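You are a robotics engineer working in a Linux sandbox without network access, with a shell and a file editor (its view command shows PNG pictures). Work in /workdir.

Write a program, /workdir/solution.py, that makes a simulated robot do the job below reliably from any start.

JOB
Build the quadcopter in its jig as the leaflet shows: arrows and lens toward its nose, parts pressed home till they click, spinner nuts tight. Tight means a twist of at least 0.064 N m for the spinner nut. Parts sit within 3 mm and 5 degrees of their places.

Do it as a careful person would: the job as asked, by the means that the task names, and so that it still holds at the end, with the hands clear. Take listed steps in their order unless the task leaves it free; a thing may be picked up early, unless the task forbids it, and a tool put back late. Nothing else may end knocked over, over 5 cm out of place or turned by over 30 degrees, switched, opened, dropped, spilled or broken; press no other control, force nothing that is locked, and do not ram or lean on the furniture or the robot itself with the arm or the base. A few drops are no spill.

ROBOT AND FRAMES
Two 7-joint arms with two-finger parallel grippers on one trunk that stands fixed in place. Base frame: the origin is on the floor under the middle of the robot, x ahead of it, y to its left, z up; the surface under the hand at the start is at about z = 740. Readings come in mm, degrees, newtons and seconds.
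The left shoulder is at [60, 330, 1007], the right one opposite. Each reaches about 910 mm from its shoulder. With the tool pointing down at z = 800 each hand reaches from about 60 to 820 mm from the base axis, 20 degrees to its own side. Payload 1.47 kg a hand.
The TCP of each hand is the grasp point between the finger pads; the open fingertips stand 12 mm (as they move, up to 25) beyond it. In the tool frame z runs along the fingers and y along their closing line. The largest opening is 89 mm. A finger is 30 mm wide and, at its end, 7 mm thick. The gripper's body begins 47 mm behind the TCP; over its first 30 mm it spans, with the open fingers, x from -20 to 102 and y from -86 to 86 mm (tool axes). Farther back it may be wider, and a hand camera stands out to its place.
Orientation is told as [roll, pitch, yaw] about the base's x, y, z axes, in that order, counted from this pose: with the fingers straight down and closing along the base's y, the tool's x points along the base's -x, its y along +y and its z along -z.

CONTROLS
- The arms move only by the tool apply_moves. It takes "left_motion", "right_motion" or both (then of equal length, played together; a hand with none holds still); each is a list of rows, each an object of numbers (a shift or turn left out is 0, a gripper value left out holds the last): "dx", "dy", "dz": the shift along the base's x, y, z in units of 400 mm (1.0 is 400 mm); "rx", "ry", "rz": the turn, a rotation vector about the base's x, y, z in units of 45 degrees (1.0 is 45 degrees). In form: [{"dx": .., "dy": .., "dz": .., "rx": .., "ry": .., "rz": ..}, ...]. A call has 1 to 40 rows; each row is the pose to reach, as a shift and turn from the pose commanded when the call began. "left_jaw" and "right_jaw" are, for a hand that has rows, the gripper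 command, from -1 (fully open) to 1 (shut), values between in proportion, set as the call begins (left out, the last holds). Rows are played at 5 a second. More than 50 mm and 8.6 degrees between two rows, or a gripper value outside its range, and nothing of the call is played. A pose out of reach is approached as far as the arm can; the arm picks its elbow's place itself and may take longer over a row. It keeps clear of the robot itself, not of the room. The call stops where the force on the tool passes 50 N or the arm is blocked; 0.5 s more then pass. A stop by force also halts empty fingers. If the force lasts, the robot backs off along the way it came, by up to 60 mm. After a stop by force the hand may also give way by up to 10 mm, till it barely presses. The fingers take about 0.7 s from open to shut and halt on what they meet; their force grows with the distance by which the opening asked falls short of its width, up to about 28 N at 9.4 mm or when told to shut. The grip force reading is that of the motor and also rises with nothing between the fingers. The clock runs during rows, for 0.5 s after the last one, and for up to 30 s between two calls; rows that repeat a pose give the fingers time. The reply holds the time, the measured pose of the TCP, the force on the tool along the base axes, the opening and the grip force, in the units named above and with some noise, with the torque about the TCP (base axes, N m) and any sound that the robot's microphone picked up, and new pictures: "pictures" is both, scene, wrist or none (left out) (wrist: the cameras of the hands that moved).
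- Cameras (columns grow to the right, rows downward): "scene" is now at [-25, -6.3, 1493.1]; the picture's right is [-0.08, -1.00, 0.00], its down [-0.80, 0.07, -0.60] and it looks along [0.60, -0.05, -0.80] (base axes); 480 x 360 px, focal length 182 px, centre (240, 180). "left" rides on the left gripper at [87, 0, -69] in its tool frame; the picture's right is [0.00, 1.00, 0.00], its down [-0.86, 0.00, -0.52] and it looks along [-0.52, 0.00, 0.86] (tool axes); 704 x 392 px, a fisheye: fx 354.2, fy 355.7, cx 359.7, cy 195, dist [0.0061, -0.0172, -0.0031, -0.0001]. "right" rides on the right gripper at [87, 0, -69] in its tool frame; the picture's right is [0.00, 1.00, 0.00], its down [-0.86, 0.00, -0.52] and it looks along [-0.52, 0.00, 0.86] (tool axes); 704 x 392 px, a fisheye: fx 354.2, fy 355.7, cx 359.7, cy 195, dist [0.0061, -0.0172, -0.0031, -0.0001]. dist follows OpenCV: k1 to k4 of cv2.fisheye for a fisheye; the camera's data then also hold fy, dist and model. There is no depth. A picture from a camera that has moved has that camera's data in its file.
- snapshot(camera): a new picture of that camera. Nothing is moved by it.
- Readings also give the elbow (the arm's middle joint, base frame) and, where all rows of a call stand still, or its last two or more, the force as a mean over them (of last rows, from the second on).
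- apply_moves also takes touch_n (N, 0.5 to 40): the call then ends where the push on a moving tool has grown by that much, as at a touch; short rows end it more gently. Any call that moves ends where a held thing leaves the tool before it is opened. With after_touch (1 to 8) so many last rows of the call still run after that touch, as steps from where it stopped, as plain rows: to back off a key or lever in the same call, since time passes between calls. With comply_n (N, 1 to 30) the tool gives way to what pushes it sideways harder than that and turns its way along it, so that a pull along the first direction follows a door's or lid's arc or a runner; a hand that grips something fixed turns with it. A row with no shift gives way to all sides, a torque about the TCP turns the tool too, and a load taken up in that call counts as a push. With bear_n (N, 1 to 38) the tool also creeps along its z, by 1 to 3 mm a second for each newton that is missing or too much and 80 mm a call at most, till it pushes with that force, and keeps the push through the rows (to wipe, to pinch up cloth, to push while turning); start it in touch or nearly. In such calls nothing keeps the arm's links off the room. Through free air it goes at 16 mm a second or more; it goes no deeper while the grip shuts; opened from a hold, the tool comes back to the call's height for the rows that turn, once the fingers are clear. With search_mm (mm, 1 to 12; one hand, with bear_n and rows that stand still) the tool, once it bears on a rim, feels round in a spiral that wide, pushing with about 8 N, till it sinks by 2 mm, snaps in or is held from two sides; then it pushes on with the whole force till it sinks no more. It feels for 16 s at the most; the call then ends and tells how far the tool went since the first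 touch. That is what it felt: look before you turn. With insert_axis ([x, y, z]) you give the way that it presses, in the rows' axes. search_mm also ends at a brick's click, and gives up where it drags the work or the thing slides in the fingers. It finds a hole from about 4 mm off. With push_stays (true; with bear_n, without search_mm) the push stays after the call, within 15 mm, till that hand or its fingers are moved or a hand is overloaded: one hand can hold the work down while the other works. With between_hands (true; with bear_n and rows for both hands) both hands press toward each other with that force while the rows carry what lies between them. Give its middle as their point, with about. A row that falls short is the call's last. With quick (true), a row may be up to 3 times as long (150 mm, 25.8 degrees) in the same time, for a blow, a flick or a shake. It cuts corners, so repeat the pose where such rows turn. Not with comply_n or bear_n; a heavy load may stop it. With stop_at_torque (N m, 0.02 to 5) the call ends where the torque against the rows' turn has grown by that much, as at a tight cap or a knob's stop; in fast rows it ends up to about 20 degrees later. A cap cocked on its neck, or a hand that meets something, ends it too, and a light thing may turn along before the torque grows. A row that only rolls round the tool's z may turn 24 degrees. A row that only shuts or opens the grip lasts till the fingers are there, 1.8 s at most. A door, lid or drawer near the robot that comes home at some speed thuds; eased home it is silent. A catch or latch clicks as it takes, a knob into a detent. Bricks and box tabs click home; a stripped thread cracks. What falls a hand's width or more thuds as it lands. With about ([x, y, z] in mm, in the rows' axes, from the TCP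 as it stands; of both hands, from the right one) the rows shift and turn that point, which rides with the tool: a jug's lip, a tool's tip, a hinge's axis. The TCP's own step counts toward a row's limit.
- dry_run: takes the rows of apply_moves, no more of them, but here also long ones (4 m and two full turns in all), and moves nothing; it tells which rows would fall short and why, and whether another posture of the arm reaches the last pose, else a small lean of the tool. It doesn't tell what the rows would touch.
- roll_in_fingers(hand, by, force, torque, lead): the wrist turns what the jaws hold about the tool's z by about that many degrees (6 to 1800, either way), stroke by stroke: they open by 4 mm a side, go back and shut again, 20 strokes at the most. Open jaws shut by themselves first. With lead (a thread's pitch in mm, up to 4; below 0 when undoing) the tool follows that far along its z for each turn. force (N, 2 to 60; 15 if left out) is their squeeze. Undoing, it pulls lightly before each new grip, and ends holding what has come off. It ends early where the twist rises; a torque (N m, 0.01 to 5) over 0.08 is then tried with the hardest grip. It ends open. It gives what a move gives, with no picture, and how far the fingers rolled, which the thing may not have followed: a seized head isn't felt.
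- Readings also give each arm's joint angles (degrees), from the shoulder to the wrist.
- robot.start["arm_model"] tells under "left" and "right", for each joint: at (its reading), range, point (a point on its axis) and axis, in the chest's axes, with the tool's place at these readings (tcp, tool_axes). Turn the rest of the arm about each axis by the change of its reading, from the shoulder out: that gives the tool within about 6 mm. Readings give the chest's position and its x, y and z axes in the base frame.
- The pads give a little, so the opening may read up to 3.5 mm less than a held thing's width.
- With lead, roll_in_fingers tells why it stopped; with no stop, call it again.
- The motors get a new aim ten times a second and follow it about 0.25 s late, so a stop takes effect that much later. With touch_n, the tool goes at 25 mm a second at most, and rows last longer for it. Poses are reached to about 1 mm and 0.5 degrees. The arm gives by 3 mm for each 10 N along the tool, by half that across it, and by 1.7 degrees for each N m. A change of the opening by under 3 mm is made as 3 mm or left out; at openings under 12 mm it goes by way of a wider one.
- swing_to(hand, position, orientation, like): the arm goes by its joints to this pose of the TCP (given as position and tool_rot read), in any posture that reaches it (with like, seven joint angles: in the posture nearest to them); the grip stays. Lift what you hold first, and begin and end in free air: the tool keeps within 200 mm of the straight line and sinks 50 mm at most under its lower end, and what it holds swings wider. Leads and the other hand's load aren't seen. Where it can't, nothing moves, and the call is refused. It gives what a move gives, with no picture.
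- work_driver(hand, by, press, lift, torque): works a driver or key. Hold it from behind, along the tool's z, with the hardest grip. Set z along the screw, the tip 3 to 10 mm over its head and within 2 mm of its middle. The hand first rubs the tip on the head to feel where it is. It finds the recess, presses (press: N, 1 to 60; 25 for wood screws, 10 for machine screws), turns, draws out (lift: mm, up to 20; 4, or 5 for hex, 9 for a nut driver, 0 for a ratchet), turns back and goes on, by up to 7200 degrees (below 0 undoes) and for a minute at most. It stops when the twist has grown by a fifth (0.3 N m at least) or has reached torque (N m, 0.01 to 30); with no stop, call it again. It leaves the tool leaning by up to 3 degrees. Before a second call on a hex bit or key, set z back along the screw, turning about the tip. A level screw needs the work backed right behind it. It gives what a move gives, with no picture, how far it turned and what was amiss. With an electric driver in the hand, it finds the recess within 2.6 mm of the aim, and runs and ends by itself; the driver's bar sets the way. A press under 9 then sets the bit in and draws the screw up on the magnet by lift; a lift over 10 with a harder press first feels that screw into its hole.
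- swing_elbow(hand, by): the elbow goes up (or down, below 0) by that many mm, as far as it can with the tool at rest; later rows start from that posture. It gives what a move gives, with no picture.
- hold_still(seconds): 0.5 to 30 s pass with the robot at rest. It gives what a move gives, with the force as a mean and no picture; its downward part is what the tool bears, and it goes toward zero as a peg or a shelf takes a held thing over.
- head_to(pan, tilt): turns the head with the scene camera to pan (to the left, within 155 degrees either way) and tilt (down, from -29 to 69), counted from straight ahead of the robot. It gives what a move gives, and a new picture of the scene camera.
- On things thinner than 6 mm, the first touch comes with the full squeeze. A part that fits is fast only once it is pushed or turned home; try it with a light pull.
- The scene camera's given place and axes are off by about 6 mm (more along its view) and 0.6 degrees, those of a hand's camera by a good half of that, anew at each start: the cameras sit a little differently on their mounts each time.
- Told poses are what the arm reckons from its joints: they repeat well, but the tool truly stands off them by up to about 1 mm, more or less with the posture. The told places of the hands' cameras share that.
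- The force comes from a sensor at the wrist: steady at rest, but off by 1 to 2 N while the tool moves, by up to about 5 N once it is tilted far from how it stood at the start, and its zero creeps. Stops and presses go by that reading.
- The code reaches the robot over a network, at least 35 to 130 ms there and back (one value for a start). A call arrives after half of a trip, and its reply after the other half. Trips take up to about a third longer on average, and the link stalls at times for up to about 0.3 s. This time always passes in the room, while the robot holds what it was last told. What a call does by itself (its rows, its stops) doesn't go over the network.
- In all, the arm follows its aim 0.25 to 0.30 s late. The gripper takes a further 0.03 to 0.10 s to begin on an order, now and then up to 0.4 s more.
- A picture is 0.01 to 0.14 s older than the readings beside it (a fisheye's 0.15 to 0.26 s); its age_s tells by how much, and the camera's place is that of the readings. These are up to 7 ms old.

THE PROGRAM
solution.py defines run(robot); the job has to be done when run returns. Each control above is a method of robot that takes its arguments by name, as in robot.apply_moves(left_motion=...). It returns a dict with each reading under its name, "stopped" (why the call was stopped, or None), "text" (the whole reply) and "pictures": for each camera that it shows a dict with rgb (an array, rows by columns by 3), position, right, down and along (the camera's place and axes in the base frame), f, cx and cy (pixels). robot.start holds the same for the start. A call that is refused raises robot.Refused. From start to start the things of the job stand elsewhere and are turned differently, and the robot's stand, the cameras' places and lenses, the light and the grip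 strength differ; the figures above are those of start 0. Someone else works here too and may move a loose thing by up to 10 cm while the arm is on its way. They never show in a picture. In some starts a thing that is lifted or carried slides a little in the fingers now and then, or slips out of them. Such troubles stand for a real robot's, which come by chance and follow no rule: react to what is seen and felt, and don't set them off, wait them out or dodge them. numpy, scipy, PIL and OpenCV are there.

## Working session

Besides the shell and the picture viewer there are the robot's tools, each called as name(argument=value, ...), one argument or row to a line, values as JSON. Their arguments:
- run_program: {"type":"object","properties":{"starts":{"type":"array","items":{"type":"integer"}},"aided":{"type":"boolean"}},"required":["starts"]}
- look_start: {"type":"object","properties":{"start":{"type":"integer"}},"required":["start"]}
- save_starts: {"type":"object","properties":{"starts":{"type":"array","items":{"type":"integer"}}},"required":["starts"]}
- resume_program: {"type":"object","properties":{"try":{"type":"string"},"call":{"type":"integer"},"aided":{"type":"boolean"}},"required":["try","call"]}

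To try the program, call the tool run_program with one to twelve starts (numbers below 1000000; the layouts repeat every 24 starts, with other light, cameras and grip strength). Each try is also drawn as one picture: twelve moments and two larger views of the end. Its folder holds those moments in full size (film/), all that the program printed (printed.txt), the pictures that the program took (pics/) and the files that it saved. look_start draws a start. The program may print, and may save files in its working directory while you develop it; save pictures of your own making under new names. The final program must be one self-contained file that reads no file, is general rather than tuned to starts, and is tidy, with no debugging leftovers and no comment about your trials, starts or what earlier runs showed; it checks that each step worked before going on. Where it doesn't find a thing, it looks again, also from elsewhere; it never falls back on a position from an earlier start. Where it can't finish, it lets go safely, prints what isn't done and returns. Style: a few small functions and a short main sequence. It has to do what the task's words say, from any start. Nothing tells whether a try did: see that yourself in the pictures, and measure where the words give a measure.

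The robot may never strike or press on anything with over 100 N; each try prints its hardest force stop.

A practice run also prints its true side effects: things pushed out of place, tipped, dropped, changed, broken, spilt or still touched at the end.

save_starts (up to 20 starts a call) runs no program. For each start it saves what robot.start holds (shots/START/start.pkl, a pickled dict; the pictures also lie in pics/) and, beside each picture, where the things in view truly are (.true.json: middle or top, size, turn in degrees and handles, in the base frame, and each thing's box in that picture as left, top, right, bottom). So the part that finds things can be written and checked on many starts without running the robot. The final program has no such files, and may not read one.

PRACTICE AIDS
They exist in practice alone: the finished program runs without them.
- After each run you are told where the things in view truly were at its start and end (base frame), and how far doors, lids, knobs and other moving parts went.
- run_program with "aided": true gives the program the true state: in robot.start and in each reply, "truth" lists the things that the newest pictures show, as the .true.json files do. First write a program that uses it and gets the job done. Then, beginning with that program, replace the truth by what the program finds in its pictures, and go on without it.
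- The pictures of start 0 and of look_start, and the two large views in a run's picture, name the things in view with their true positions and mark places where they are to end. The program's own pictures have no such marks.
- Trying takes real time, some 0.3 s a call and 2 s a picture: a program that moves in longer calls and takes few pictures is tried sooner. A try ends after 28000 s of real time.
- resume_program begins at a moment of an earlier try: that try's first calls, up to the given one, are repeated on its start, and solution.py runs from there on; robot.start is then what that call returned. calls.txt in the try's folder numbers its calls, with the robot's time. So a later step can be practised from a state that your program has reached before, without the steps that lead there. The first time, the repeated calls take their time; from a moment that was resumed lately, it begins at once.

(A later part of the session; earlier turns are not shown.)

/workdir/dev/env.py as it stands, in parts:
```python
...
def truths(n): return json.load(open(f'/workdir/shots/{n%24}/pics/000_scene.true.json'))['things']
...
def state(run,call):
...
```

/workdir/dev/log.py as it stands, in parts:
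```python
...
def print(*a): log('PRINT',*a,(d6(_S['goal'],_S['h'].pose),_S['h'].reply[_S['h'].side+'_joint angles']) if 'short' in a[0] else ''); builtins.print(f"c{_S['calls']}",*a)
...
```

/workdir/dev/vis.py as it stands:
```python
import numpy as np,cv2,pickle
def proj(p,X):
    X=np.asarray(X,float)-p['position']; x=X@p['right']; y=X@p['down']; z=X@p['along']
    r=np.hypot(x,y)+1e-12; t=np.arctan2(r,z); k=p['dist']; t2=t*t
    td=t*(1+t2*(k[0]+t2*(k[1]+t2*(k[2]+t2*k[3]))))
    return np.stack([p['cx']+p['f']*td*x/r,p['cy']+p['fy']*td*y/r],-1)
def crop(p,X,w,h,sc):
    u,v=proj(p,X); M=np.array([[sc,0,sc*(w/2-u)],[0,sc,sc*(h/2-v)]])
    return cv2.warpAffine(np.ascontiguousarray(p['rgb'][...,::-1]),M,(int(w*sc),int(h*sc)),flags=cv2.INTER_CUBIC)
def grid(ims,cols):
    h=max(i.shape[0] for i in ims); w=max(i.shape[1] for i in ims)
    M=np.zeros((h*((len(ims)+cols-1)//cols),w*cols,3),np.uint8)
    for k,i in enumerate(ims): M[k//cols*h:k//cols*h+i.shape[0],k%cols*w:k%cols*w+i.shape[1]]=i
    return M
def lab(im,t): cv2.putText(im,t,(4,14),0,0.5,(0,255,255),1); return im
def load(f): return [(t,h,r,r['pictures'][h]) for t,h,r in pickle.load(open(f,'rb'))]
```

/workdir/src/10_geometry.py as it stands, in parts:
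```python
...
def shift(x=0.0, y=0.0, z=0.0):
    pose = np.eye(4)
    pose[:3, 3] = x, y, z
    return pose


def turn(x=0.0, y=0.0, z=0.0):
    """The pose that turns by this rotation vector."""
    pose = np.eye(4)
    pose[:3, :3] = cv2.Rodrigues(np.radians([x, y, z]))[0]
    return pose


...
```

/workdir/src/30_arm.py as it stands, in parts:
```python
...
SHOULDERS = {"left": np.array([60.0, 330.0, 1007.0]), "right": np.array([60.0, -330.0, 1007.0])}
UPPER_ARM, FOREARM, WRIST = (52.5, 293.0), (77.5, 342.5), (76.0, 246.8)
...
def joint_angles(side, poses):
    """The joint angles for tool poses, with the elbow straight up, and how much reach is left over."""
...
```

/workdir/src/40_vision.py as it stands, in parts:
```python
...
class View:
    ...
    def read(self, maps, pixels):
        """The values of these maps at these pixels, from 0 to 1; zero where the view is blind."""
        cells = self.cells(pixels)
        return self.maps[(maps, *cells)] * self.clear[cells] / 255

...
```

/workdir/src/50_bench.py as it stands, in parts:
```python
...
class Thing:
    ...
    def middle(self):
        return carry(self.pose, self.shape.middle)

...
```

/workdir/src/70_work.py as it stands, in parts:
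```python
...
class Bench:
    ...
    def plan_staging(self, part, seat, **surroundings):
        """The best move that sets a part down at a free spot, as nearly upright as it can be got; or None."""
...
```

run_program(
  starts=[36,37,39,40,41,42,43,45],
  aided=true,
)

```text
start 36: the program ran to its end; ended at 10 s after 5 calls; force stops 0; side effects: none; picture: runs/042_start36/film.png
truly, at the start (base frame, mm): green propeller middle [525.0, -69.0, 750.0], turned -90.0 degrees; pink propeller middle [598.0, -99.0, 750.0], turned -94.0 degrees; green propeller middle [560.0, -85.0, 760.0], turned -88.0 degrees; pink propeller middle [670.0, -77.0, 750.0], turned -76.0 degrees; speed controller middle [731.0, 215.0, 744.0], turned -129.0 degrees; brushless motor middle [646.0, -318.0, 752.0], turned -158.0 degrees; spinner nut middle [735.0, 32.0, 748.0], turned 46.0 degrees; brushless motor middle [708.0, -215.0, 752.0], turned 138.0 degrees; spinner nut middle [778.0, -156.0, 748.0], turned -176.0 degrees; brushless motor middle [621.0, -215.0, 752.0], turned -38.0 degrees; spinner nut middle [468.0, -328.0, 748.0], turned 123.0 degrees; brushless motor middle [765.0, -284.0, 752.0], turned 94.0 degrees; spinner nut middle [343.0, -202.0, 748.0], turned 74.0 degrees; flight controller middle [412.0, 118.0, 744.0], turned -38.0 degrees; nose camera middle [693.0, 437.0, 750.0], turned 60.0 degrees; radio receiver middle [474.0, 85.0, 749.0], turned -162.0 degrees
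truly, at the end (base frame, mm): green propeller middle [525.0, -69.0, 750.0], turned -90.0 degrees; pink propeller middle [598.0, -99.0, 750.0], turned -94.0 degrees; green propeller middle [560.0, -85.0, 760.0], turned -88.0 degrees; pink propeller middle [670.0, -77.0, 750.0], turned -76.0 degrees; speed controller middle [731.0, 215.0, 744.0], turned -129.0 degrees; brushless motor middle [646.0, -318.0, 752.0], turned -158.0 degrees; spinner nut middle [735.0, 32.0, 748.0], turned 46.0 degrees; brushless motor middle [708.0, -215.0, 752.0], turned 138.0 degrees; spinner nut middle [778.0, -156.0, 748.0], turned -176.0 degrees; brushless motor middle [621.0, -215.0, 752.0], turned -38.0 degrees; spinner nut middle [468.0, -328.0, 748.0], turned 123.0 degrees; brushless motor middle [765.0, -284.0, 752.0], turned 94.0 degrees; spinner nut middle [343.0, -202.0, 748.0], turned 74.0 degrees; flight controller middle [412.0, 118.0, 744.0], turned -38.0 degrees; nose camera middle [693.0, 437.0, 750.0], turned 60.0 degrees; radio receiver middle [474.0, 85.0, 749.0], turned -162.0 degrees
c4 Stopped: the right arm was stopped: stopped (right hand): the arm was blocked (forearm on something outside); the commanded pose is now the measured one.
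c7 Not fitted: 4 x motor, 1 x speed controller, 1 x flight controller, 1 x receiver, 1 x camera, 1 x deck, 1 x puck, 1 x antenna, 1 x battery, 2 x pink propeller, 2 x green propeller, 4 x nut.

start 37: the program ran to its end; ended at 1862 s after 989 calls; force stops 0; side effects: none; picture: runs/042_start37/film.png
truly, at the start (base frame, mm): green propeller middle [519.0, -195.0, 750.0], turned -113.0 degrees; pink propeller middle [592.0, -187.0, 750.0], turned -92.0 degrees; green propeller middle [549.0, -178.0, 750.0], turned -98.0 degrees; pink propeller middle [683.0, -195.0, 750.0], turned -88.0 degrees; speed controller middle [746.0, 157.0, 744.0], turned -147.0 degrees; brushless motor middle [337.0, -65.0, 752.0], turned 122.0 degrees; spinner nut middle [618.0, -329.0, 748.0], turned -34.0 degrees; brushless motor middle [402.0, -333.0, 752.0], turned 91.0 degrees; spinner nut middle [443.0, -160.0, 748.0], turned 1.0 degrees; brushless motor middle [759.0, -118.0, 752.0], turned 122.0 degrees; spinner nut middle [448.0, -26.0, 748.0], turned -81.0 degrees; brushless motor middle [650.0, -111.0, 752.0], turned -149.0 degrees; spinner nut middle [392.0, -256.0, 748.0], turned -61.0 degrees; flight controller middle [395.0, 219.0, 744.0], turned 127.0 degrees; nose camera middle [440.0, 148.0, 750.0], turned 107.0 degrees; radio receiver middle [460.0, 71.0, 749.0], turned -87.0 degrees
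truly, at the end (base frame, mm): green propeller middle [519.0, -195.0, 750.0], turned -113.0 degrees; pink propeller middle [548.0, -54.0, 792.0], turned -42.0 degrees; green propeller middle [680.0, -54.0, 792.0], turned 41.0 degrees; pink propeller middle [680.0, 94.0, 792.0], turned -41.0 degrees; speed controller middle [614.0, 21.0, 775.0], turned -90.0 degrees; brushless motor middle [549.0, -54.0, 786.0], turned 150.0 degrees; spinner nut middle [618.0, -329.0, 748.0], turned -34.0 degrees; brushless motor middle [549.0, 94.0, 786.0], turned -179.0 degrees; spinner nut middle [443.0, -160.0, 748.0], turned 1.0 degrees; brushless motor middle [681.0, 94.0, 786.0], turned 131.0 degrees; spinner nut middle [448.0, -26.0, 748.0], turned -81.0 degrees; brushless motor middle [681.0, -54.0, 786.0], turned 66.0 degrees; spinner nut middle [392.0, -256.0, 748.0], turned -61.0 degrees; flight controller middle [615.0, 20.0, 783.0], turned -90.0 degrees; nose camera middle [561.0, 20.0, 779.0], turned -90.0 degrees; top deck middle [626.0, 20.0, 799.0], turned -91.0 degrees
c221 Trying the motor again: it has slid in the fingers.
c314 Trying the speed controller again: it slipped out of the fingers.
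c397 Trying the flight controller again: it did not go into its seat.
c423 Trying the receiver again: it has shifted.
c429 Trying the receiver again: it has shifted.
c435 Trying the receiver again: it has shifted.
c441 Trying the receiver again: it has shifted.
c445 Trying the receiver again: it has shifted.
c480 Trying the receiver again: it did not go into its seat.
c510 Trying the receiver again: it has slid in the fingers.
c514 Trying the receiver again: it has shifted.
c520 Trying the receiver again: it has shifted.
c526 Trying the receiver again: it has shifted.
c717 Trying the pink propeller again: it slipped out of the fingers.
c726 Trying the pink propeller again: no way to grip it was found.
c846 Trying the green propeller again: no way to grip it was found.
c866 Trying the green propeller again: it slipped out of the fingers.
c940 Trying the green propeller again: no way to grip it was found.
c946 Trying the green propeller again: no way to grip it was found.
c950 Trying the green propeller again: no way to grip it was found.
c954 Trying the green propeller again: no way to grip it was found.
c958 Trying the green propeller again: no way to grip it was found.
c962 Trying the green propeller again: no way to grip it was found.
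c966 Trying the green propeller again: no way to grip it was found.
c970 Trying the green propeller again: no way to grip it was found.
c974 Trying the green propeller again: no way to grip it was found.
c978 Trying the green propeller again: no way to grip it was found.
c982 Trying the green propeller again: no way to grip it was found.
c986 Trying the green propeller again: no way to grip it was found.
c986 Stopped: the green propeller could not be fitted.
c991 Not fitted: 1 x green propeller, 4 x nut.

start 39: the program ran to its end; ended at 726 s after 348 calls; force stops 0; side effects: none; picture: runs/042_start39/film.png
truly, at the start (base frame, mm): green propeller middle [510.0, -286.0, 760.0], turned -93.0 degrees; pink propeller middle [594.0, -284.0, 750.0], turned -85.0 degrees; green propeller middle [545.0, -296.0, 750.0], turned -92.0 degrees; pink propeller middle [698.0, -275.0, 750.0], turned -83.0 degrees; speed controller middle [494.0, -123.0, 744.0], turned -124.0 degrees; brushless motor middle [346.0, -275.0, 752.0], turned 86.0 degrees; spinner nut middle [751.0, -180.0, 748.0], turned -122.0 degrees; brushless motor middle [681.0, -368.0, 752.0], turned 11.0 degrees; spinner nut middle [399.0, -272.0, 748.0], turned -20.0 degrees; brushless motor middle [391.0, -182.0, 752.0], turned 31.0 degrees; spinner nut middle [469.0, -183.0, 748.0], turned 143.0 degrees; brushless motor middle [637.0, -459.0, 752.0], turned 32.0 degrees; spinner nut middle [679.0, -520.0, 748.0], turned 17.0 degrees; flight controller middle [841.0, 103.0, 744.0], turned 107.0 degrees; nose camera middle [673.0, 73.0, 750.0], turned 35.0 degrees; radio receiver middle [605.0, 168.0, 749.0], turned -86.0 degrees
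truly, at the end (base frame, mm): green propeller middle [510.0, -286.0, 760.0], turned -93.0 degrees; pink propeller middle [594.0, -284.0, 750.0], turned -85.0 degrees; green propeller middle [545.0, -296.0, 750.0], turned -92.0 degrees; pink propeller middle [698.0, -275.0, 750.0], turned -83.0 degrees; speed controller middle [614.0, -79.0, 775.0], turned -90.0 degrees; brushless motor middle [549.0, -6.0, 786.0], turned 165.0 degrees; spinner nut middle [751.0, -180.0, 748.0], turned -122.0 degrees; brushless motor middle [681.0, -154.0, 786.0], turned 111.0 degrees; spinner nut middle [399.0, -272.0, 748.0], turned -20.0 degrees; brushless motor middle [549.0, -154.0, 786.0], turned 60.0 degrees; spinner nut middle [469.0, -183.0, 748.0], turned 143.0 degrees; flight controller middle [841.0, 103.0, 744.0], turned 107.0 degrees; nose camera middle [673.0, 73.0, 750.0], turned 35.0 degrees; top deck middle [566.0, 90.0, 755.0], turned -90.0 degrees; drone battery middle [434.0, -81.0, 751.0], turned 174.0 degrees; navigation puck middle [554.0, -381.0, 748.0], turned -49.0 degrees
c299 Trying the flight controller again: no way to grip it was found.
c304 Trying the flight controller again: no way to grip it was found.
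c308 Trying the flight controller again: no way to grip it was found.
c312 Trying the flight controller again: no way to grip it was found.
c316 Trying the flight controller again: no way to grip it was found.
c320 Trying the flight controller again: no way to grip it was found.
c324 Trying the flight controller again: no way to grip it was found.
c328 Trying the flight controller again: no way to grip it was found.
c332 Trying the flight controller again: no way to grip it was found.
c336 Trying the flight controller again: no way to grip it was found.
c340 Trying the flight controller again: no way to grip it was found.
c344 Trying the flight controller again: no way to grip it was found.
c344 Stopped: the flight controller could not be fitted.
c350 Not fitted: 1 x flight controller, 1 x receiver, 1 x camera, 1 x deck, 1 x puck, 1 x antenna, 1 x battery, 2 x pink propeller, 2 x green propeller, 4 x nut.

start 40: the program ran to its end; ended at 1886 s after 1052 calls; force stops 0; side effects: none; picture: runs/042_start40/film.png
truly, at the start (base frame, mm): green propeller middle [524.0, -122.0, 750.0], turned -96.0 degrees; pink propeller middle [623.0, -139.0, 750.0], turned -93.0 degrees; green propeller middle [573.0, -123.0, 750.0], turned -87.0 degrees; pink propeller middle [645.0, -119.0, 750.0], turned -89.0 degrees; speed controller middle [689.0, 280.0, 744.0], turned 83.0 degrees; brushless motor middle [501.0, -364.0, 752.0], turned 168.0 degrees; spinner nut middle [420.0, -151.0, 748.0], turned 62.0 degrees; brushless motor middle [654.0, -342.0, 752.0], turned -40.0 degrees; spinner nut middle [562.0, -234.0, 748.0], turned 156.0 degrees; brushless motor middle [335.0, -145.0, 752.0], turned -164.0 degrees; spinner nut middle [614.0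, -289.0, 748.0], turned -116.0 degrees; brushless motor middle [430.0, -67.0, 752.0], turned 65.0 degrees; spinner nut middle [825.0, -185.0, 748.0], turned -121.0 degrees; flight controller middle [475.0, 79.0, 744.0], turned -128.0 degrees; nose camera middle [680.0, 219.0, 750.0], turned -32.0 degrees; radio receiver middle [750.0, -10.0, 749.0], turned 66.0 degrees
truly, at the end (base frame, mm): green propeller middle [549.0, 144.0, 792.0], turned 39.0 degrees; pink propeller middle [681.0, 144.0, 792.0], turned 138.0 degrees; green propeller middle [680.0, -4.0, 792.0], turned 40.0 degrees; pink propeller middle [548.0, -3.0, 792.0], turned 136.0 degrees; brushless motor middle [681.0, 144.0, 786.0], turned -112.0 degrees; spinner nut middle [549.0, -3.0, 806.0], turned -51.0 degrees; brushless motor middle [681.0, -4.0, 786.0], turned 178.0 degrees; spinner nut middle [549.0, 145.0, 806.0], turned 102.0 degrees; brushless motor middle [549.0, 145.0, 786.0], turned -174.0 degrees; spinner nut middle [681.0, 144.0, 806.0], turned -145.0 degrees; brushless motor middle [549.0, -3.0, 786.0], turned 158.0 degrees; spinner nut middle [681.0, -4.0, 806.0], turned -85.0 degrees; nose camera middle [561.0, 70.0, 779.0], turned -90.0 degrees; top deck middle [626.0, 70.0, 799.0], turned -90.0 degrees; drone battery middle [609.0, 70.0, 809.0], turned 90.0 degrees; navigation puck middle [657.0, 70.0, 806.0], turned 42.0 degrees
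c173 Trying the motor again: it does not lie where it was expected.
c1054 The quadcopter is built.

start 41: the program ran to its end; ended at 100 s after 46 calls; force stops 0; side effects: none; picture: runs/042_start41/film.png
truly, at the start (base frame, mm): green propeller middle [568.0, -255.0, 750.0], turned -131.0 degrees; pink propeller middle [648.0, -237.0, 750.0], turned -98.0 degrees; green propeller middle [610.0, -235.0, 760.0], turned -88.0 degrees; pink propeller middle [691.0, -220.0, 750.0], turned -83.0 degrees; speed controller middle [789.0, 171.0, 744.0], turned 138.0 degrees; brushless motor middle [455.0, -77.0, 752.0], turned 63.0 degrees; spinner nut middle [576.0, -429.0, 748.0], turned -111.0 degrees; brushless motor middle [527.0, -402.0, 752.0], turned -84.0 degrees; spinner nut middle [546.0, -163.0, 748.0], turned 82.0 degrees; brushless motor middle [679.0, -326.0, 752.0], turned 121.0 degrees; spinner nut middle [417.0, -184.0, 748.0], turned 38.0 degrees; brushless motor middle [472.0, -155.0, 752.0], turned -65.0 degrees; spinner nut middle [588.0, -345.0, 748.0], turned 170.0 degrees; flight controller middle [806.0, -10.0, 744.0], turned 167.0 degrees; nose camera middle [722.0, 157.0, 750.0], turned -58.0 degrees; radio receiver middle [695.0, 240.0, 749.0], turned -79.0 degrees
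truly, at the end (base frame, mm): green propeller middle [568.0, -255.0, 750.0], turned -131.0 degrees; pink propeller middle [648.0, -237.0, 750.0], turned -98.0 degrees; green propeller middle [610.0, -235.0, 760.0], turned -88.0 degrees; pink propeller middle [691.0, -220.0, 750.0], turned -83.0 degrees; speed controller middle [789.0, 171.0, 744.0], turned 138.0 degrees; brushless motor middle [455.0, -77.0, 752.0], turned 63.0 degrees; spinner nut middle [576.0, -429.0, 748.0], turned -111.0 degrees; brushless motor middle [527.0, -402.0, 752.0], turned -84.0 degrees; spinner nut middle [546.0, -163.0, 748.0], turned 82.0 degrees; brushless motor middle [679.0, -326.0, 752.0], turned 121.0 degrees; spinner nut middle [417.0, -184.0, 748.0], turned 38.0 degrees; brushless motor middle [472.0, -155.0, 752.0], turned -65.0 degrees; spinner nut middle [588.0, -345.0, 748.0], turned 170.0 degrees; flight controller middle [806.0, -10.0, 744.0], turned 167.0 degrees; nose camera middle [722.0, 157.0, 750.0], turned -58.0 degrees; radio receiver middle [695.0, 240.0, 749.0], turned -79.0 degrees
c44 Stopped: the frame was not found.
c48 Not fitted: 4 x motor, 1 x speed controller, 1 x flight controller, 1 x receiver, 1 x camera, 1 x deck, 1 x puck, 1 x antenna, 1 x battery, 2 x pink propeller, 2 x green propeller, 4 x nut.

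start 42: the program ran to its end; ended at 452 s after 199 calls; force stops 0; side effects: none; picture: runs/042_start42/film.png
truly, at the start (base frame, mm): green propeller middle [522.0, -144.0, 750.0], turned -90.0 degrees; pink propeller middle [597.0, -147.0, 750.0], turned -88.0 degrees; green propeller middle [560.0, -135.0, 760.0], turned -88.0 degrees; pink propeller middle [695.0, -111.0, 750.0], turned -88.0 degrees; speed controller middle [606.0, -64.0, 744.0], turned 25.0 degrees; brushless motor middle [685.0, -296.0, 752.0], turned 168.0 degrees; spinner nut middle [770.0, -217.0, 748.0], turned -88.0 degrees; brushless motor middle [477.0, 14.0, 752.0], turned 11.0 degrees; spinner nut middle [875.0, -206.0, 748.0], turned 45.0 degrees; brushless motor middle [584.0, -241.0, 752.0], turned -52.0 degrees; spinner nut middle [635.0, -265.0, 748.0], turned -10.0 degrees; brushless motor middle [809.0, -264.0, 752.0], turned 94.0 degrees; spinner nut middle [645.0, -359.0, 748.0], turned -105.0 degrees; flight controller middle [461.0, 159.0, 744.0], turned -122.0 degrees; nose camera middle [665.0, 247.0, 750.0], turned -34.0 degrees; radio receiver middle [792.0, 297.0, 749.0], turned 81.0 degrees
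truly, at the end (base frame, mm): green propeller middle [522.0, -144.0, 750.0], turned -90.0 degrees; pink propeller middle [597.0, -147.0, 750.0], turned -88.0 degrees; green propeller middle [560.0, -135.0, 760.0], turned -88.0 degrees; speed controller middle [606.0, -64.0, 744.0], turned 25.0 degrees; brushless motor middle [477.0, 14.0, 752.0], turned 11.0 degrees; brushless motor middle [584.0, -241.0, 752.0], turned -52.0 degrees; spinner nut middle [635.0, -265.0, 748.0], turned -10.0 degrees; spinner nut middle [645.0, -359.0, 748.0], turned -105.0 degrees; flight controller middle [461.0, 159.0, 744.0], turned -122.0 degrees; nose camera middle [665.0, 247.0, 750.0], turned -34.0 degrees; top deck middle [566.0, 240.0, 755.0], turned -90.0 degrees; drone battery middle [331.0, 155.0, 751.0], turned 53.0 degrees; video antenna middle [509.0, -253.0, 747.0], turned -82.0 degrees; button module middle [530.0, 402.0, 753.0], turned -90.0 degrees; round cell middle [510.0, 475.0, 754.0], turned -90.0 degrees; button module middle [585.0, 402.0, 753.0], turned -70.0 degrees
c196 Stopped: the camera was not found.
c201 Not fitted: 4 x motor, 1 x speed controller, 1 x flight controller, 1 x receiver, 1 x camera, 1 x deck, 1 x puck, 1 x antenna, 1 x battery, 2 x pink propeller, 2 x green propeller, 4 x nut.

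start 43: the program ran to its end; ended at 1643 s after 898 calls; force stops 0; side effects: none; picture: runs/042_start43/film.png
truly, at the start (base frame, mm): green propeller middle [523.0, -271.0, 750.0], turned -88.0 degrees; pink propeller middle [621.0, -272.0, 750.0], turned -91.0 degrees; green propeller middle [572.0, -289.0, 750.0], turned -78.0 degrees; pink propeller middle [703.0, -295.0, 750.0], turned -69.0 degrees; speed controller middle [687.0, 209.0, 744.0], turned 129.0 degrees; brushless motor middle [834.0, -378.0, 752.0], turned 171.0 degrees; spinner nut middle [726.0, -394.0, 748.0], turned 73.0 degrees; brushless motor middle [386.0, -442.0, 752.0], turned 105.0 degrees; spinner nut middle [464.0, -394.0, 748.0], turned 127.0 degrees; brushless motor middle [604.0, -450.0, 752.0], turned 119.0 degrees; spinner nut middle [522.0, -380.0, 748.0], turned -89.0 degrees; brushless motor middle [494.0, -465.0, 752.0], turned 40.0 degrees; spinner nut middle [766.0, -133.0, 748.0], turned 53.0 degrees; flight controller middle [810.0, 210.0, 744.0], turned 126.0 degrees; nose camera middle [766.0, 135.0, 750.0], turned 14.0 degrees; radio receiver middle [701.0, 105.0, 749.0], turned 64.0 degrees
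truly, at the end (base frame, mm): green propeller middle [550.0, -5.0, 792.0], turned -139.0 degrees; pink propeller middle [548.0, -153.0, 792.0], turned 129.0 degrees; green propeller middle [680.0, -154.0, 792.0], turned 41.0 degrees; pink propeller middle [682.0, -6.0, 792.0], turned -42.0 degrees; speed controller middle [614.0, -79.0, 775.0], turned -90.0 degrees; spinner nut middle [681.0, -154.0, 806.0], turned 88.0 degrees; brushless motor middle [549.0, -5.0, 786.0], turned 166.0 degrees; spinner nut middle [464.0, -394.0, 748.0], turned 127.0 degrees; brushless motor middle [549.0, -153.0, 786.0], turned -147.0 degrees; spinner nut middle [522.0, -380.0, 748.0], turned -89.0 degrees; spinner nut middle [549.0, -153.0, 806.0], turned -28.0 degrees; flight controller middle [615.0, -80.0, 783.0], turned -91.0 degrees; nose camera middle [561.0, -80.0, 779.0], turned -90.0 degrees; radio receiver middle [664.0, -80.0, 777.0], turned 90.0 degrees; top deck middle [626.0, -80.0, 799.0], turned -90.0 degrees; drone battery middle [609.0, -80.0, 809.0], turned 90.0 degrees
c399 Trying the receiver again: no clear way was found for the left hand.
c686 Trying the nut again: it has shifted.
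c871 Trying the nut again: the right arm was stopped: stopped in row 2 (right hand): the arm was blocked; the commanded pose is now the measured one.
c873 Trying the nut again: the right arm was stopped: stopped in row 2 (right hand): the arm was blocked; the commanded pose is now the measured one.
c875 Trying the nut again: the right arm was stopped: stopped in row 5 (right hand): the arm was blocked; the commanded pose is now the measured one.
c877 Trying the nut again: the right arm was stopped: stopped in row 2 (right hand): the arm was blocked; the commanded pose is now the measured one.
c879 Trying the nut again: the right arm was stopped: stopped in row 3 (right hand): the arm was blocked; the commanded pose is now the measured one.
c881 Trying the nut again: the right arm was stopped: stopped in row 4 (right hand): the arm was blocked (forearm on something outside); the commanded pose is now the measured one.
c883 Trying the nut again: the right arm was stopped: stopped in row 2 (right hand): the arm was blocked; the commanded pose is now the measured one.
c885 Trying the nut again: the right arm was stopped: stopped in row 2 (right hand): the arm was blocked; the commanded pose is now the measured one.
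c887 Trying the nut again: the right arm was stopped: stopped in row 1 (right hand): the arm was blocked; the commanded pose is now the measured one.
c889 Trying the nut again: the right arm was stopped: stopped in row 2 (right hand): the arm was blocked; the commanded pose is now the measured one.
c891 Trying the nut again: the right arm was stopped: stopped in row 1 (right hand): the arm was blocked; the commanded pose is now the measured one.
c893 Trying the nut again: the right arm was stopped: stopped in row 2 (right hand): the arm was blocked (forearm on something outside); the commanded pose is now the measured one.
c893 Stopped: the nut could not be fitted.
c900 Not fitted: 2 x nut.

start 45: the program ran to its end; ended at 780 s after 414 calls; force stops 0; side effects: none; picture: runs/042_start45/film.png
truly, at the start (base frame, mm): green propeller middle [528.0, -77.0, 750.0], turned -89.0 degrees; pink propeller middle [600.0, -106.0, 750.0], turned -58.0 degrees; green propeller middle [560.0, -85.0, 760.0], turned -88.0 degrees; pink propeller middle [643.0, -91.0, 750.0], turned -78.0 degrees; speed controller middle [718.0, 370.0, 744.0], turned 81.0 degrees; brushless motor middle [744.0, -177.0, 752.0], turned 93.0 degrees; spinner nut middle [433.0, -205.0, 748.0], turned -31.0 degrees; brushless motor middle [679.0, -175.0, 752.0], turned 130.0 degrees; spinner nut middle [441.0, 121.0, 748.0], turned 126.0 degrees; brushless motor middle [513.0, -182.0, 752.0], turned -26.0 degrees; spinner nut middle [863.0, -104.0, 748.0], turned 74.0 degrees; brushless motor middle [573.0, -225.0, 752.0], turned 161.0 degrees; spinner nut middle [475.0, -248.0, 748.0], turned 93.0 degrees; flight controller middle [457.0, 193.0, 744.0], turned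 80.0 degrees; nose camera middle [578.0, 398.0, 750.0], turned -166.0 degrees; radio receiver middle [774.0, 396.0, 749.0], turned 90.0 degrees
truly, at the end (base frame, mm): green propeller middle [528.0, -77.0, 750.0], turned -89.0 degrees; pink propeller middle [600.0, -106.0, 750.0], turned -58.0 degrees; green propeller middle [560.0, -85.0, 760.0], turned -88.0 degrees; pink propeller middle [643.0, -91.0, 750.0], turned -78.0 degrees; brushless motor middle [681.0, 194.0, 786.0], turned -9.0 degrees; spinner nut middle [433.0, -205.0, 748.0], turned -31.0 degrees; spinner nut middle [441.0, 121.0, 748.0], turned 126.0 degrees; brushless motor middle [549.0, 46.0, 786.0], turned -149.0 degrees; spinner nut middle [475.0, -248.0, 748.0], turned 93.0 degrees; flight controller middle [615.0, 120.0, 783.0], turned -90.0 degrees; nose camera middle [578.0, 398.0, 750.0], turned -166.0 degrees; radio receiver middle [774.0, 396.0, 749.0], turned 90.0 degrees; top deck middle [566.0, 290.0, 755.0], turned -90.0 degrees; drone battery middle [426.0, 277.0, 751.0], turned -1.0 degrees; navigation puck middle [734.0, 27.0, 748.0], turned -36.0 degrees; video antenna middle [443.0, 23.0, 747.0], turned -83.0 degrees
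c322 Trying the receiver again: no way to grip it was found.
c331 Trying the receiver again: no way to grip it was found.
c339 Trying the receiver again: no way to grip it was found.
c347 Trying the receiver again: no way to grip it was found.
c355 Trying the receiver again: no way to grip it was found.
c363 Trying the receiver again: no way to grip it was found.
c371 Trying the receiver again: no way to grip it was found.
c379 Trying the receiver again: no way to grip it was found.
c387 Trying the receiver again: no way to grip it was found.
c395 Trying the receiver again: no way to grip it was found.
c403 Trying the receiver again: no way to grip it was found.
c411 Trying the receiver again: no way to grip it was found.
c411 Stopped: the receiver could not be fitted.
c416 Not fitted: 1 x receiver, 1 x camera, 1 x deck, 1 x puck, 1 x antenna, 1 x battery, 2 x pink propeller, 2 x green propeller, 4 x nut.
```

```bash
cd /workdir; sort -n /tmp/mem.txt | tail -1; pkill -f "sleep 15"; cat runs/042_start36/log.txt | cut -c1-250; cat runs/042_start36/calls.txt; dev/lg 042_start43 845 880 | cut -c1-220; tail -qn1 runs/042_start*/log.txt; cat dev/data.py | head -30
```

```text
2761
[4s c3]     swing_to 0 [ 414. -239. 1036.] [ 26. -23. -11. 128.  -2.  75. -76.] [ -0. -37.  -0. 135.   0.  82.   0.] [   5. -368. 1297.]
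[6s c4]   STOP right the arm was blocked (forearm on something outside); the comm [ 413.7 -239.1 1036.2] [ 0.  -0.3  0. ] 88.8
[6s c4] PRINT Stopped: the right arm was stopped: stopped (right hand): the arm was blocked (forearm on something outside); the commanded pose is now the measured one. 
[8s c6]     swing_to 0 [ 406. -251. 1068.] [ 17. -24.  -4. 124.   1.  80. -69.] [ -0. -38.  -0. 143.   0.  74.   0.] [  -8. -355. 1296.]
[10s c7]   STOP right the arm was blocked (forearm on something outside); the comm [ 406.3 -251.3 1067.9] [ 0.2 -0.2  0.2] 88.8
[10s c7] PRINT Not fitted: 4 x motor, 1 x speed controller, 1 x flight controller, 1 x receiver, 1 x camera, 1 x deck, 1 x puck, 1 x antenna, 1 x battery, 2 x pink propeller, 2 x green propeller, 4 x nut. 
[10s c7] END real 5 cpu 1 pics 2 MB 130
1 3.5 s swing_to
2 5.9 s swing_to
3 7.0 s apply_moves
4 8.0 s apply_moves
5 10.1 s swing_to
c853] wring 0.06 1 [681.3 -154.3 824.4] F[0.1 -1.1 0.1] w15.6 lean 0.0
c865] wring 0.16 11 [681.1 -154.9 824.4] F[-0.2 -0.8 -0.1] w15.2 lean 0.0
c865] withdraw; from aim [0 -0.5 -2.7]
c867] INSTALL nut@[522.4 -380.9 747.8] tilt90 seat [66 -74 59.5] call 865
c867] move set_down nut@[522.4 -380.9 747.8] tilt90 right lean 60>16 w16 cost4.2 end [450.2 -178.6 741.9] tilt14 tip [-6.9 0 2 ]
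c871] STOP right the arm was blocked; the commanded pose is now the measured [523.3 -437 1001.2] [0.3 -2.4 -0.3] 26.4
c871] PRINT Trying the nut again: the right arm was stopped: stopped in row 2 (right hand): the arm was blocked; the commanded pose is now the measured one 
c871] INSTALL nut@[522.4 -380.9 747.8] tilt90 seat [66 -74 59.5] call 869
c871] move set_down nut@[522.4 -380.9 747.8] tilt90 right lean 60>16 w16 cost4.6 end [450.2 -178.6 741.9] tilt14 tip [-6.9 0 2 ]
c873] STOP right the arm was blocked; the commanded pose is now the measured [523.4 -437 1017.2] [0.2 -2.3 -0.1] 26.4
c873] PRINT Trying the nut again: the right arm was stopped: stopped in row 2 (right hand): the arm was blocked; the commanded pose is now the measured one 
c873] INSTALL nut@[522.4 -380.9 747.8] tilt90 seat [66 -74 59.5] call 871
c873] move set_down nut@[522.4 -380.9 747.8] tilt90 right lean 60>16 w16 cost5.0 end [450.2 -178.6 741.9] tilt14 tip [-6.9 0 2 ]
c875] STOP right the arm was blocked; the commanded pose is now the measured [523.8 -434.9 1130.1] [0.2 -2.2 -0.1] 26.4
c875] PRINT Trying the nut again: the right arm was stopped: stopped in row 5 (right hand): the arm was blocked; the commanded pose is now the measured one 
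c875] INSTALL nut@[522.4 -380.9 747.8] tilt90 seat [66 -74 59.5] call 873
c875] move set_down nut@[522.4 -380.9 747.8] tilt90 right lean 60>16 w16 cost5.4 end [450.2 -178.6 741.9] tilt14 tip [-6.9 0 2 ]
c877] STOP right the arm was blocked; the commanded pose is now the measured [524.2 -434.1 1136.3] [0.1 -2.2 -0.1] 26.4
c877] PRINT Trying the nut again: the right arm was stopped: stopped in row 2 (right hand): the arm was blocked; the commanded pose is now the measured one 
c877] INSTALL nut@[522.4 -380.9 747.8] tilt90 seat [66 -74 59.5] call 875
c877] move set_down nut@[522.4 -380.9 747.8] tilt90 right lean 60>16 w16 cost5.8 end [450.2 -178.6 741.9] tilt14 tip [-6.9 0 2 ]
c879] STOP right the arm was blocked; the commanded pose is now the measured [524.3 -431 1163.5] [0.2 -2.3 0 ] 26.4
c879] PRINT Trying the nut again: the right arm was stopped: stopped in row 3 (right hand): the arm was blocked; the commanded pose is now the measured one 
c879] INSTALL nut@[522.4 -380.9 747.8] tilt90 seat [66 -74 59.5] call 877
c879] move set_down nut@[522.4 -380.9 747.8] tilt90 right lean 60>16 w16 cost6.2 end [450.2 -178.6 741.9] tilt14 tip [-6.9 0 2 ]
[10s c7] END real 5 cpu 1 pics 2 MB 130
[1862s c991] END real 1685 cpu 313 pics 152 MB 466
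[726s c350] END real 812 cpu 174 pics 66 MB 442
[1886s c1054] END real 1810 cpu 184 pics 97 MB 433
[100s c48] END real 143 cpu 29 pics 18 MB 340
[452s c201] END real 556 cpu 137 pics 52 MB 552
[1643s c900] END real 1473 cpu 188 pics 96 MB 458
[780s c416] END real 835 cpu 166 pics 67 MB 440
import json,glob,cv2,numpy as np,pickle
def picture(png):
    p=json.load(open(png[:-4]+'.json')); p={k:(np.array(v) if isinstance(v,list) else v) for k,v in p.items()}
    p['rgb']=np.ascontiguousarray(cv2.imread(png)[...,::-1]); return p
def pics(run,first=False):
    return [(f.split('_')[-1][:-4],picture(f),f) for f in sorted(glob.glob(f'/workdir/runs/{run}/pics/*.png'),key=lambda f:int(f.split('/')[-1].split('_')[0])) if 'scene' not in f and (first or '/000_' not in f)]
```

View /workdir/runs/042_start36/film.png

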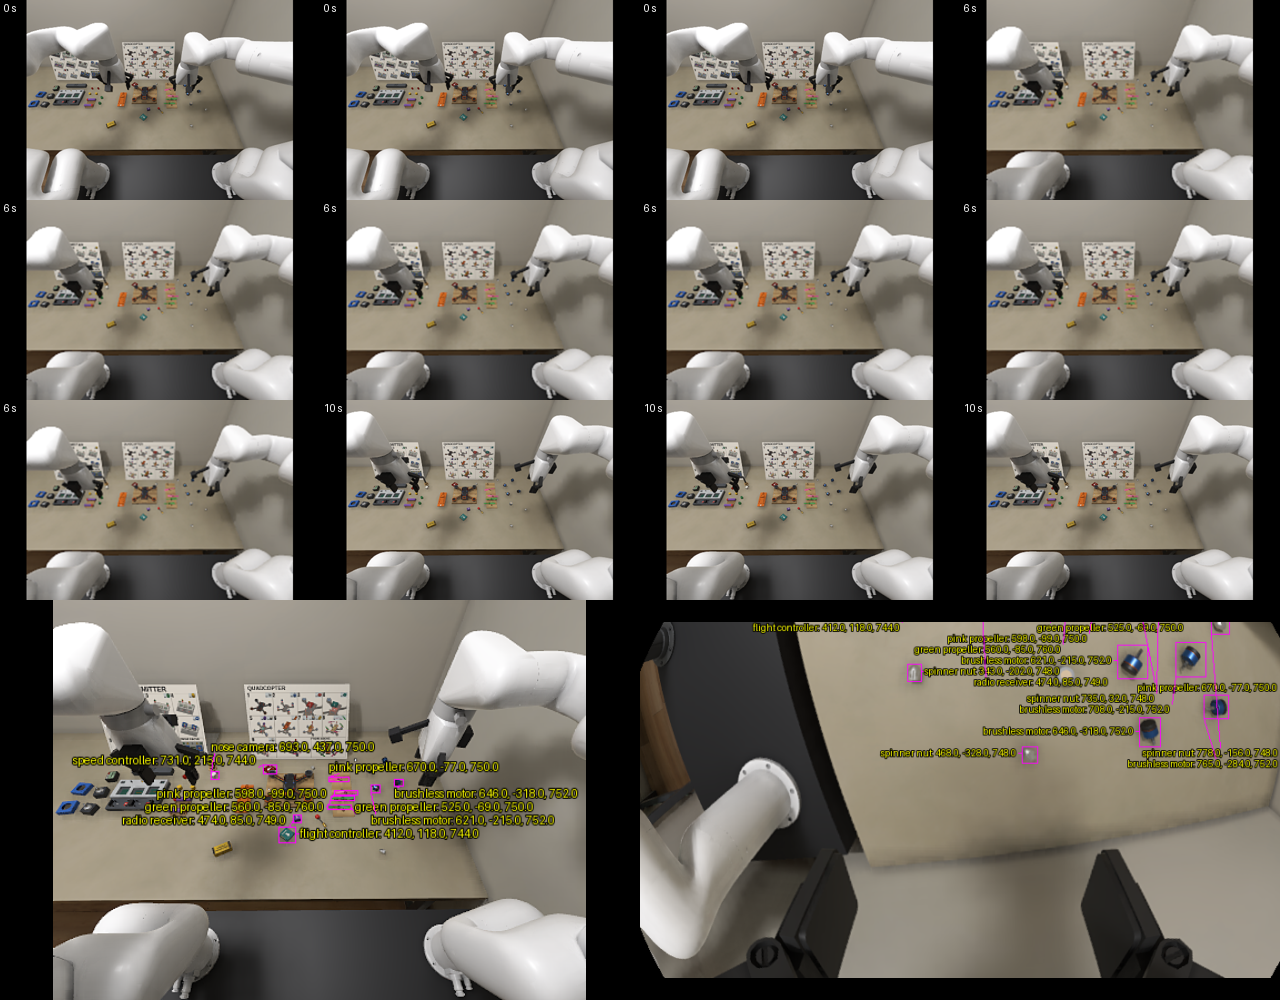

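```bash
cd /workdir; cat > dev/w5.py <<'E'
exec(open('/workdir/dev/env.py').read())
for n in range(24):
    s=pickle.load(open(f'shots/{n}/start.pkl','rb')); T=truths(n)
    print(n,np.round(s['right_position']),np.round(s['right_joint angles']),np.round(s['right_elbow']),'|',np.round(s['left_position']),np.round(s['left_joint angles']))
b=state('042_start43',865); p=min(b.parts,key=lambda p:np.linalg.norm(p.middle[:2]-(522,-381)))
m=b.plan_staging(p,shift(66,-74,59.5)); tool=m.start@m.grip
for T in (tool,tool@shift(z=-50)):
    q=joint_angles('right',T)[0]; pan,first,_,bend,sw,wr,roll=q
    elbow = shift(*SHOULDERS['right']) @ turn(z=pan) @ turn(y=first) @ shift(UPPER_ARM[0], 0, UPPER_ARM[1])
    fore = elbow @ turn(y=bend) @ shift(-FOREARM[0], 0, FOREARM[1]) @ turn(z=sw)
    print(T[:3,3],T[:3,2],q,'elbow',elbow[:3,3],'wrist',fore[:3,3],'hinge',fore[:3,1],b.frame.pose[:3,3],b.bounds.min(0))
E
python dev/w5.py; sed -n 866,874p runs/042_start43/calls.txt
```

```text
0 [ 448. -358. 1036.] [-58. -26.  45. 123.  19.  77. 159.] [  41. -228. 1286.] | [ 447.  121. 1060.] [  53.   -8.  -22.  110.   -4.   78. -149.]
1 [ 387. -254. 1071.] [  74.  -42.  -41.  125.  -26.   90. -140.] [  46. -500. 1251.] | [ 428.  176. 1038.] [  39.  -16.  -15.  121.   -4.   74. -154.]
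2 [ 359. -292. 1090.] [  72.  -51.  -39.  125.  -29.   98. -138.] [  30. -534. 1222.] | [ 389.   47. 1095.] [  36.   -9.    5.  105.    1.   83. -140.]
3 [ 451. -105. 1033.] [  29.   -5.    1.  112.    0.   74. -150.] [  81. -317. 1304.] | [461. 250. 998.] [  75.  -24.  -55.  124.  -21.   71. -151.]
4 [ 402. -365. 1092.] [-59. -36.  38. 120.  21.  90. 152.] [  18. -196. 1269.] | [462.  30. 977.] [  23.    6.   14.  109.   -2.   66. -142.]
5 [ 452. -454. 1002.] [-74. -20.  50. 124.  16.  71. 148.] [  80. -251. 1293.] | [ 463.   -7. 1028.] [  31.    9.   10.   96.   -2.   75. -139.]
6 [ 410. -213. 1064.] [  55.  -25.  -30.  122.  -12.   81. -150.] [  34. -413. 1292.] | [492. 208. 998.] [  36.   -5.  -20.  117.   -2.   68. -163.]
7 [ 432. -166. 1072.] [  49.  -15.  -22.  114.   -6.   80. -151.] [  54. -366. 1302.] | [ 413.  210. 1065.] [  40.  -22.  -18.  121.   -7.   80. -155.]
8 [ 385. -258. 1101.] [  55.  -34.  -30.  120.  -16.   89. -150.] [  10. -447. 1276.] | [ 439.  145. 1051.] [  40.  -11.  -13.  115.   -3.   76. -152.]
9 [ 405. -226. 1082.] [  78.  -36.  -44.  119.  -24.   89. -139.] [  66. -476. 1266.] | [ 446.  123. 1020.] [  52.   -8.  -22.  116.   -3.   71. -149.]
10 [ 400. -232. 1050.] [  66.  -33.  -38.  126.  -20.   82. -144.] [  39. -458. 1275.] | [ 366.  139. 1080.] [  61.  -25.  -23.  121.  -10.   83. -138.]
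11 [ 361. -151. 1091.] [  58.  -27.  -21.  120.   -9.   85. -140.] [  29. -416. 1290.] | [ 443.  134. 1039.] [  48.  -10.  -19.  115.   -3.   74. -150.]
12 [ 420. -194. 1016.] [  33.  -18.  -11.  127.   -4.   71. -156.] [  29. -361. 1301.] | [ 470.  253. 1010.] [  68.  -19.  -51.  122.  -16.   72. -156.]
13 [ 418. -198. 1049.] [  81.  -31.  -48.  122.  -23.   82. -138.] [  80. -457. 1276.] | [ 362.  152. 1088.] [  61.  -28.  -23.  121.  -11.   85. -138.]
14 [ 461. -322. 1058.] [-71. -32.  56. 116.  26.  84. 158.] [  57. -192. 1271.] | [ 440.  141. 1019.] [  40.  -10.  -13.  119.   -2.   71. -152.]
15 [ 384. -423. 1071.] [-61. -34.  33. 125.  18.  85. 145.] [  22. -203. 1273.] | [ 391.   26. 1066.] [  33.   -6.    9.  107.    1.   79. -138.]
16 [ 456. -214. 1001.] [  71.  -19.  -49.  124.  -15.   70. -151.] [  77. -404. 1295.] | [ 344.  186. 1106.] [  66.  -35.  -26.  121.  -15.   91. -137.]
17 [ 416. -203. 1065.] [  80.  -32.  -46.  120.  -23.   84. -139.] [  77. -459. 1275.] | [ 442.  139. 1059.] [  49.  -11.  -20.  113.   -4.   77. -150.]
18 [ 537. -344. 1003.] [-98. -24.  85. 110.  25.  74. 159.] [ 128. -223. 1276.] | [ 373.  118. 1096.] [  52.  -20.  -15.  115.   -5.   84. -141.]
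19 [ 394. -242. 1087.] [  76.  -40.  -42.  120.  -25.   91. -139.] [  57. -491. 1258.] | [ 386.   67. 1082.] [  33.  -12.    5.  110.    1.   81. -142.]
20 [ 424. -185. 1074.] [  57.  -20.  -30.  116.  -10.   81. -149.] [  51. -392. 1298.] | [ 433.  163. 1012.] [  39.  -13.  -14.  123.   -3.   70. -153.]
21 [ 385.  -71. 1077.] [  37.  -12.    2.  112.    0.   80. -142.] [  50. -336. 1304.] | [ 385.  256. 1084.] [  82.  -48.  -44.  122.  -31.   95. -134.]
22 [ 438. -150. 1017.] [  83.  -19.  -51.  120.  -16.   73. -141.] [  93. -400. 1295.] | [ 443.  133. 1029.] [  34.   -9.   -6.  116.   -1.   73. -152.]
23 [ 421. -190. 1066.] [  58.  -21.  -30.  119.  -11.   80. -149.] [  49. -398. 1297.] | [ 369.  129. 1080.] [  61.  -23.  -22.  119.   -9.   83. -138.]
[ 522.66 -395.52  767.37] [-0.02  0.87 -0.5 ] [ -29.92   42.7    -0.    102.86   48.72   80.82 -150.61] elbow [ 265.66 -448.35 1186.73] wrist [ 488.96 -576.86  948.12] hinge [0.87 0.26 0.43] [615.09 -80.58 739.92] [ 285.73 -650.61  744.2 ]
[ 523.52 -438.82  792.37] [-0.02  0.87 -0.5 ] [ -34.24   43.01   -0.     97.2    45.03   86.37 -148.48] elbow [ 256.96 -464.06 1185.44] wrist [ 487.4  -620.91  971.88] hinge [0.85 0.28 0.45] [615.09 -80.58 739.92] [ 285.73 -650.61  744.2 ]
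866 1599.6 s apply_moves
867 1601.6 s swing_to
868 1603.6 s swing_to
869 1604.6 s apply_moves
870 1606.2 s apply_moves
871 1607.2 s apply_moves
872 1608.8 s apply_moves
873 1610.3 s apply_moves
874 1612.0 s apply_moves
```

save_starts(
  starts=[36,60,84,108,132,45,69,93],
)

```text
shots/36: start.pkl, pics/000_scene.true.json, pics/000_right.true.json, pics/000_left.true.json
shots/60: start.pkl, pics/000_scene.true.json, pics/000_right.true.json, pics/000_left.true.json
shots/84: start.pkl, pics/000_scene.true.json, pics/000_right.true.json, pics/000_left.true.json
shots/108: start.pkl, pics/000_scene.true.json, pics/000_right.true.json, pics/000_left.true.json
shots/132: start.pkl, pics/000_scene.true.json, pics/000_right.true.json, pics/000_left.true.json
shots/45: start.pkl, pics/000_scene.true.json, pics/000_right.true.json, pics/000_left.true.json
shots/69: start.pkl, pics/000_scene.true.json, pics/000_right.true.json, pics/000_left.true.json
shots/93: start.pkl, pics/000_scene.true.json, pics/000_right.true.json, pics/000_left.true.json
```

```bash
cd /workdir; cat > dev/w5.py <<'E'
exec(open('/workdir/dev/env.py').read())
for n in (12,36,60,84,108,132,21,45,69,93):
    s=pickle.load(open(f'shots/{n}/start.pkl','rb'))
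    print(n,np.round(s['right_position']),np.round(s['right_joint angles']),np.round(s['right_elbow']),'|',np.round(s['left_position']),np.round(s['left_joint angles']), np.round(s['head pan, tilt']) if 'head pan, tilt' in s else '')
E
python dev/w5.py; python - <<'E'
import json,glob,numpy as np
for n in range(24):
    T={}
    for f in glob.glob(f'/workdir/shots/{n}/pics/000_*.true.json'):
        for t in json.load(open(f))['things']:
            if 'deck' in t['name']: T[tuple(t['centre'])]=1
    print(n,[(c[0]+49,c[1]-170) for c in T],end='; ')
E
```

```text
12 [ 420. -194. 1016.] [  33.  -18.  -11.  127.   -4.   71. -156.] [  29. -361. 1301.] | [ 470.  253. 1010.] [  68.  -19.  -51.  122.  -16.   72. -156.] [ 2. 53.]
36 [ 445. -128. 1001.] [  47.   -8.  -18.  120.   -3.   68. -150.] [  77. -336. 1304.] | [ 411.  212. 1046.] [  78.  -34.  -46.  124.  -24.   82. -139.] [-0. 52.]
60 [ 376. -110. 1088.] [  48.  -19.  -11.  115.   -4.   83. -142.] [  38. -370. 1301.] | [ 434.  162. 1031.] [  74.  -19.  -43.  120.  -14.   74. -144.] [ 7. 54.]
84 [ 420. -195. 1063.] [  28.  -19.   -6.  120.   -2.   79. -158.] [  24. -355. 1301.] | [ 472.  251. 1012.] [  92.  -36.  -65.  119.  -33.   80. -142.] [ 6. 54.]
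108 [ 376. -107. 1099.] [  47.  -18.  -10.  113.   -3.   84. -142.] [  40. -365. 1302.] | [ 400.  233. 1052.] [  73.  -37.  -43.  125.  -24.   84. -140.] [-2. 54.]
132 [ 436. -153. 1060.] [  56.  -14.  -27.  115.   -7.   78. -149.] [  66. -365. 1303.] | [ 418.  199. 1026.] [  39.  -20.  -16.  126.   -6.   73. -155.] [ 6. 54.]
21 [ 385.  -71. 1077.] [  37.  -12.    2.  112.    0.   80. -142.] [  50. -336. 1304.] | [ 385.  256. 1084.] [  82.  -48.  -44.  122.  -31.   95. -134.] [ 9. 52.]
45 [ 388.  -52. 1054.] [  36.  -10.    4.  113.    1.   77. -140.] [  60. -326. 1305.] | [ 439.  243. 1024.] [  38.  -19.  -22.  125.   -7.   73. -161.] [10. 52.]
69 [ 532.  -97. 1010.] [   2.   11.   26.   98.   -5.   72. -150.] [ 159. -303. 1286.] | [ 403.  228. 1098.] [  85.  -40.  -46.  116.  -28.   93. -136.] [ 6. 52.]
93 [ 438. -150. 1064.] [  56.  -13.  -27.  114.   -6.   78. -149.] [  67. -362. 1303.] | [ 391.  247. 1087.] [  46.  -29.  -23.  122.  -11.   85. -154.] [ 3. 52.]
0 []; 1 []; 2 []; 3 []; 4 []; 5 []; 6 [(615.0, 70.0)]; 7 []; 8 []; 9 []; 10 []; 11 []; 12 [(615.0, 120.0)]; 13 []; 14 [(665.0, 20.0)]; 15 [(615.0, -80.0)]; 16 []; 17 []; 18 []; 19 []; 20 []; 21 []; 22 []; 23 []; 
```

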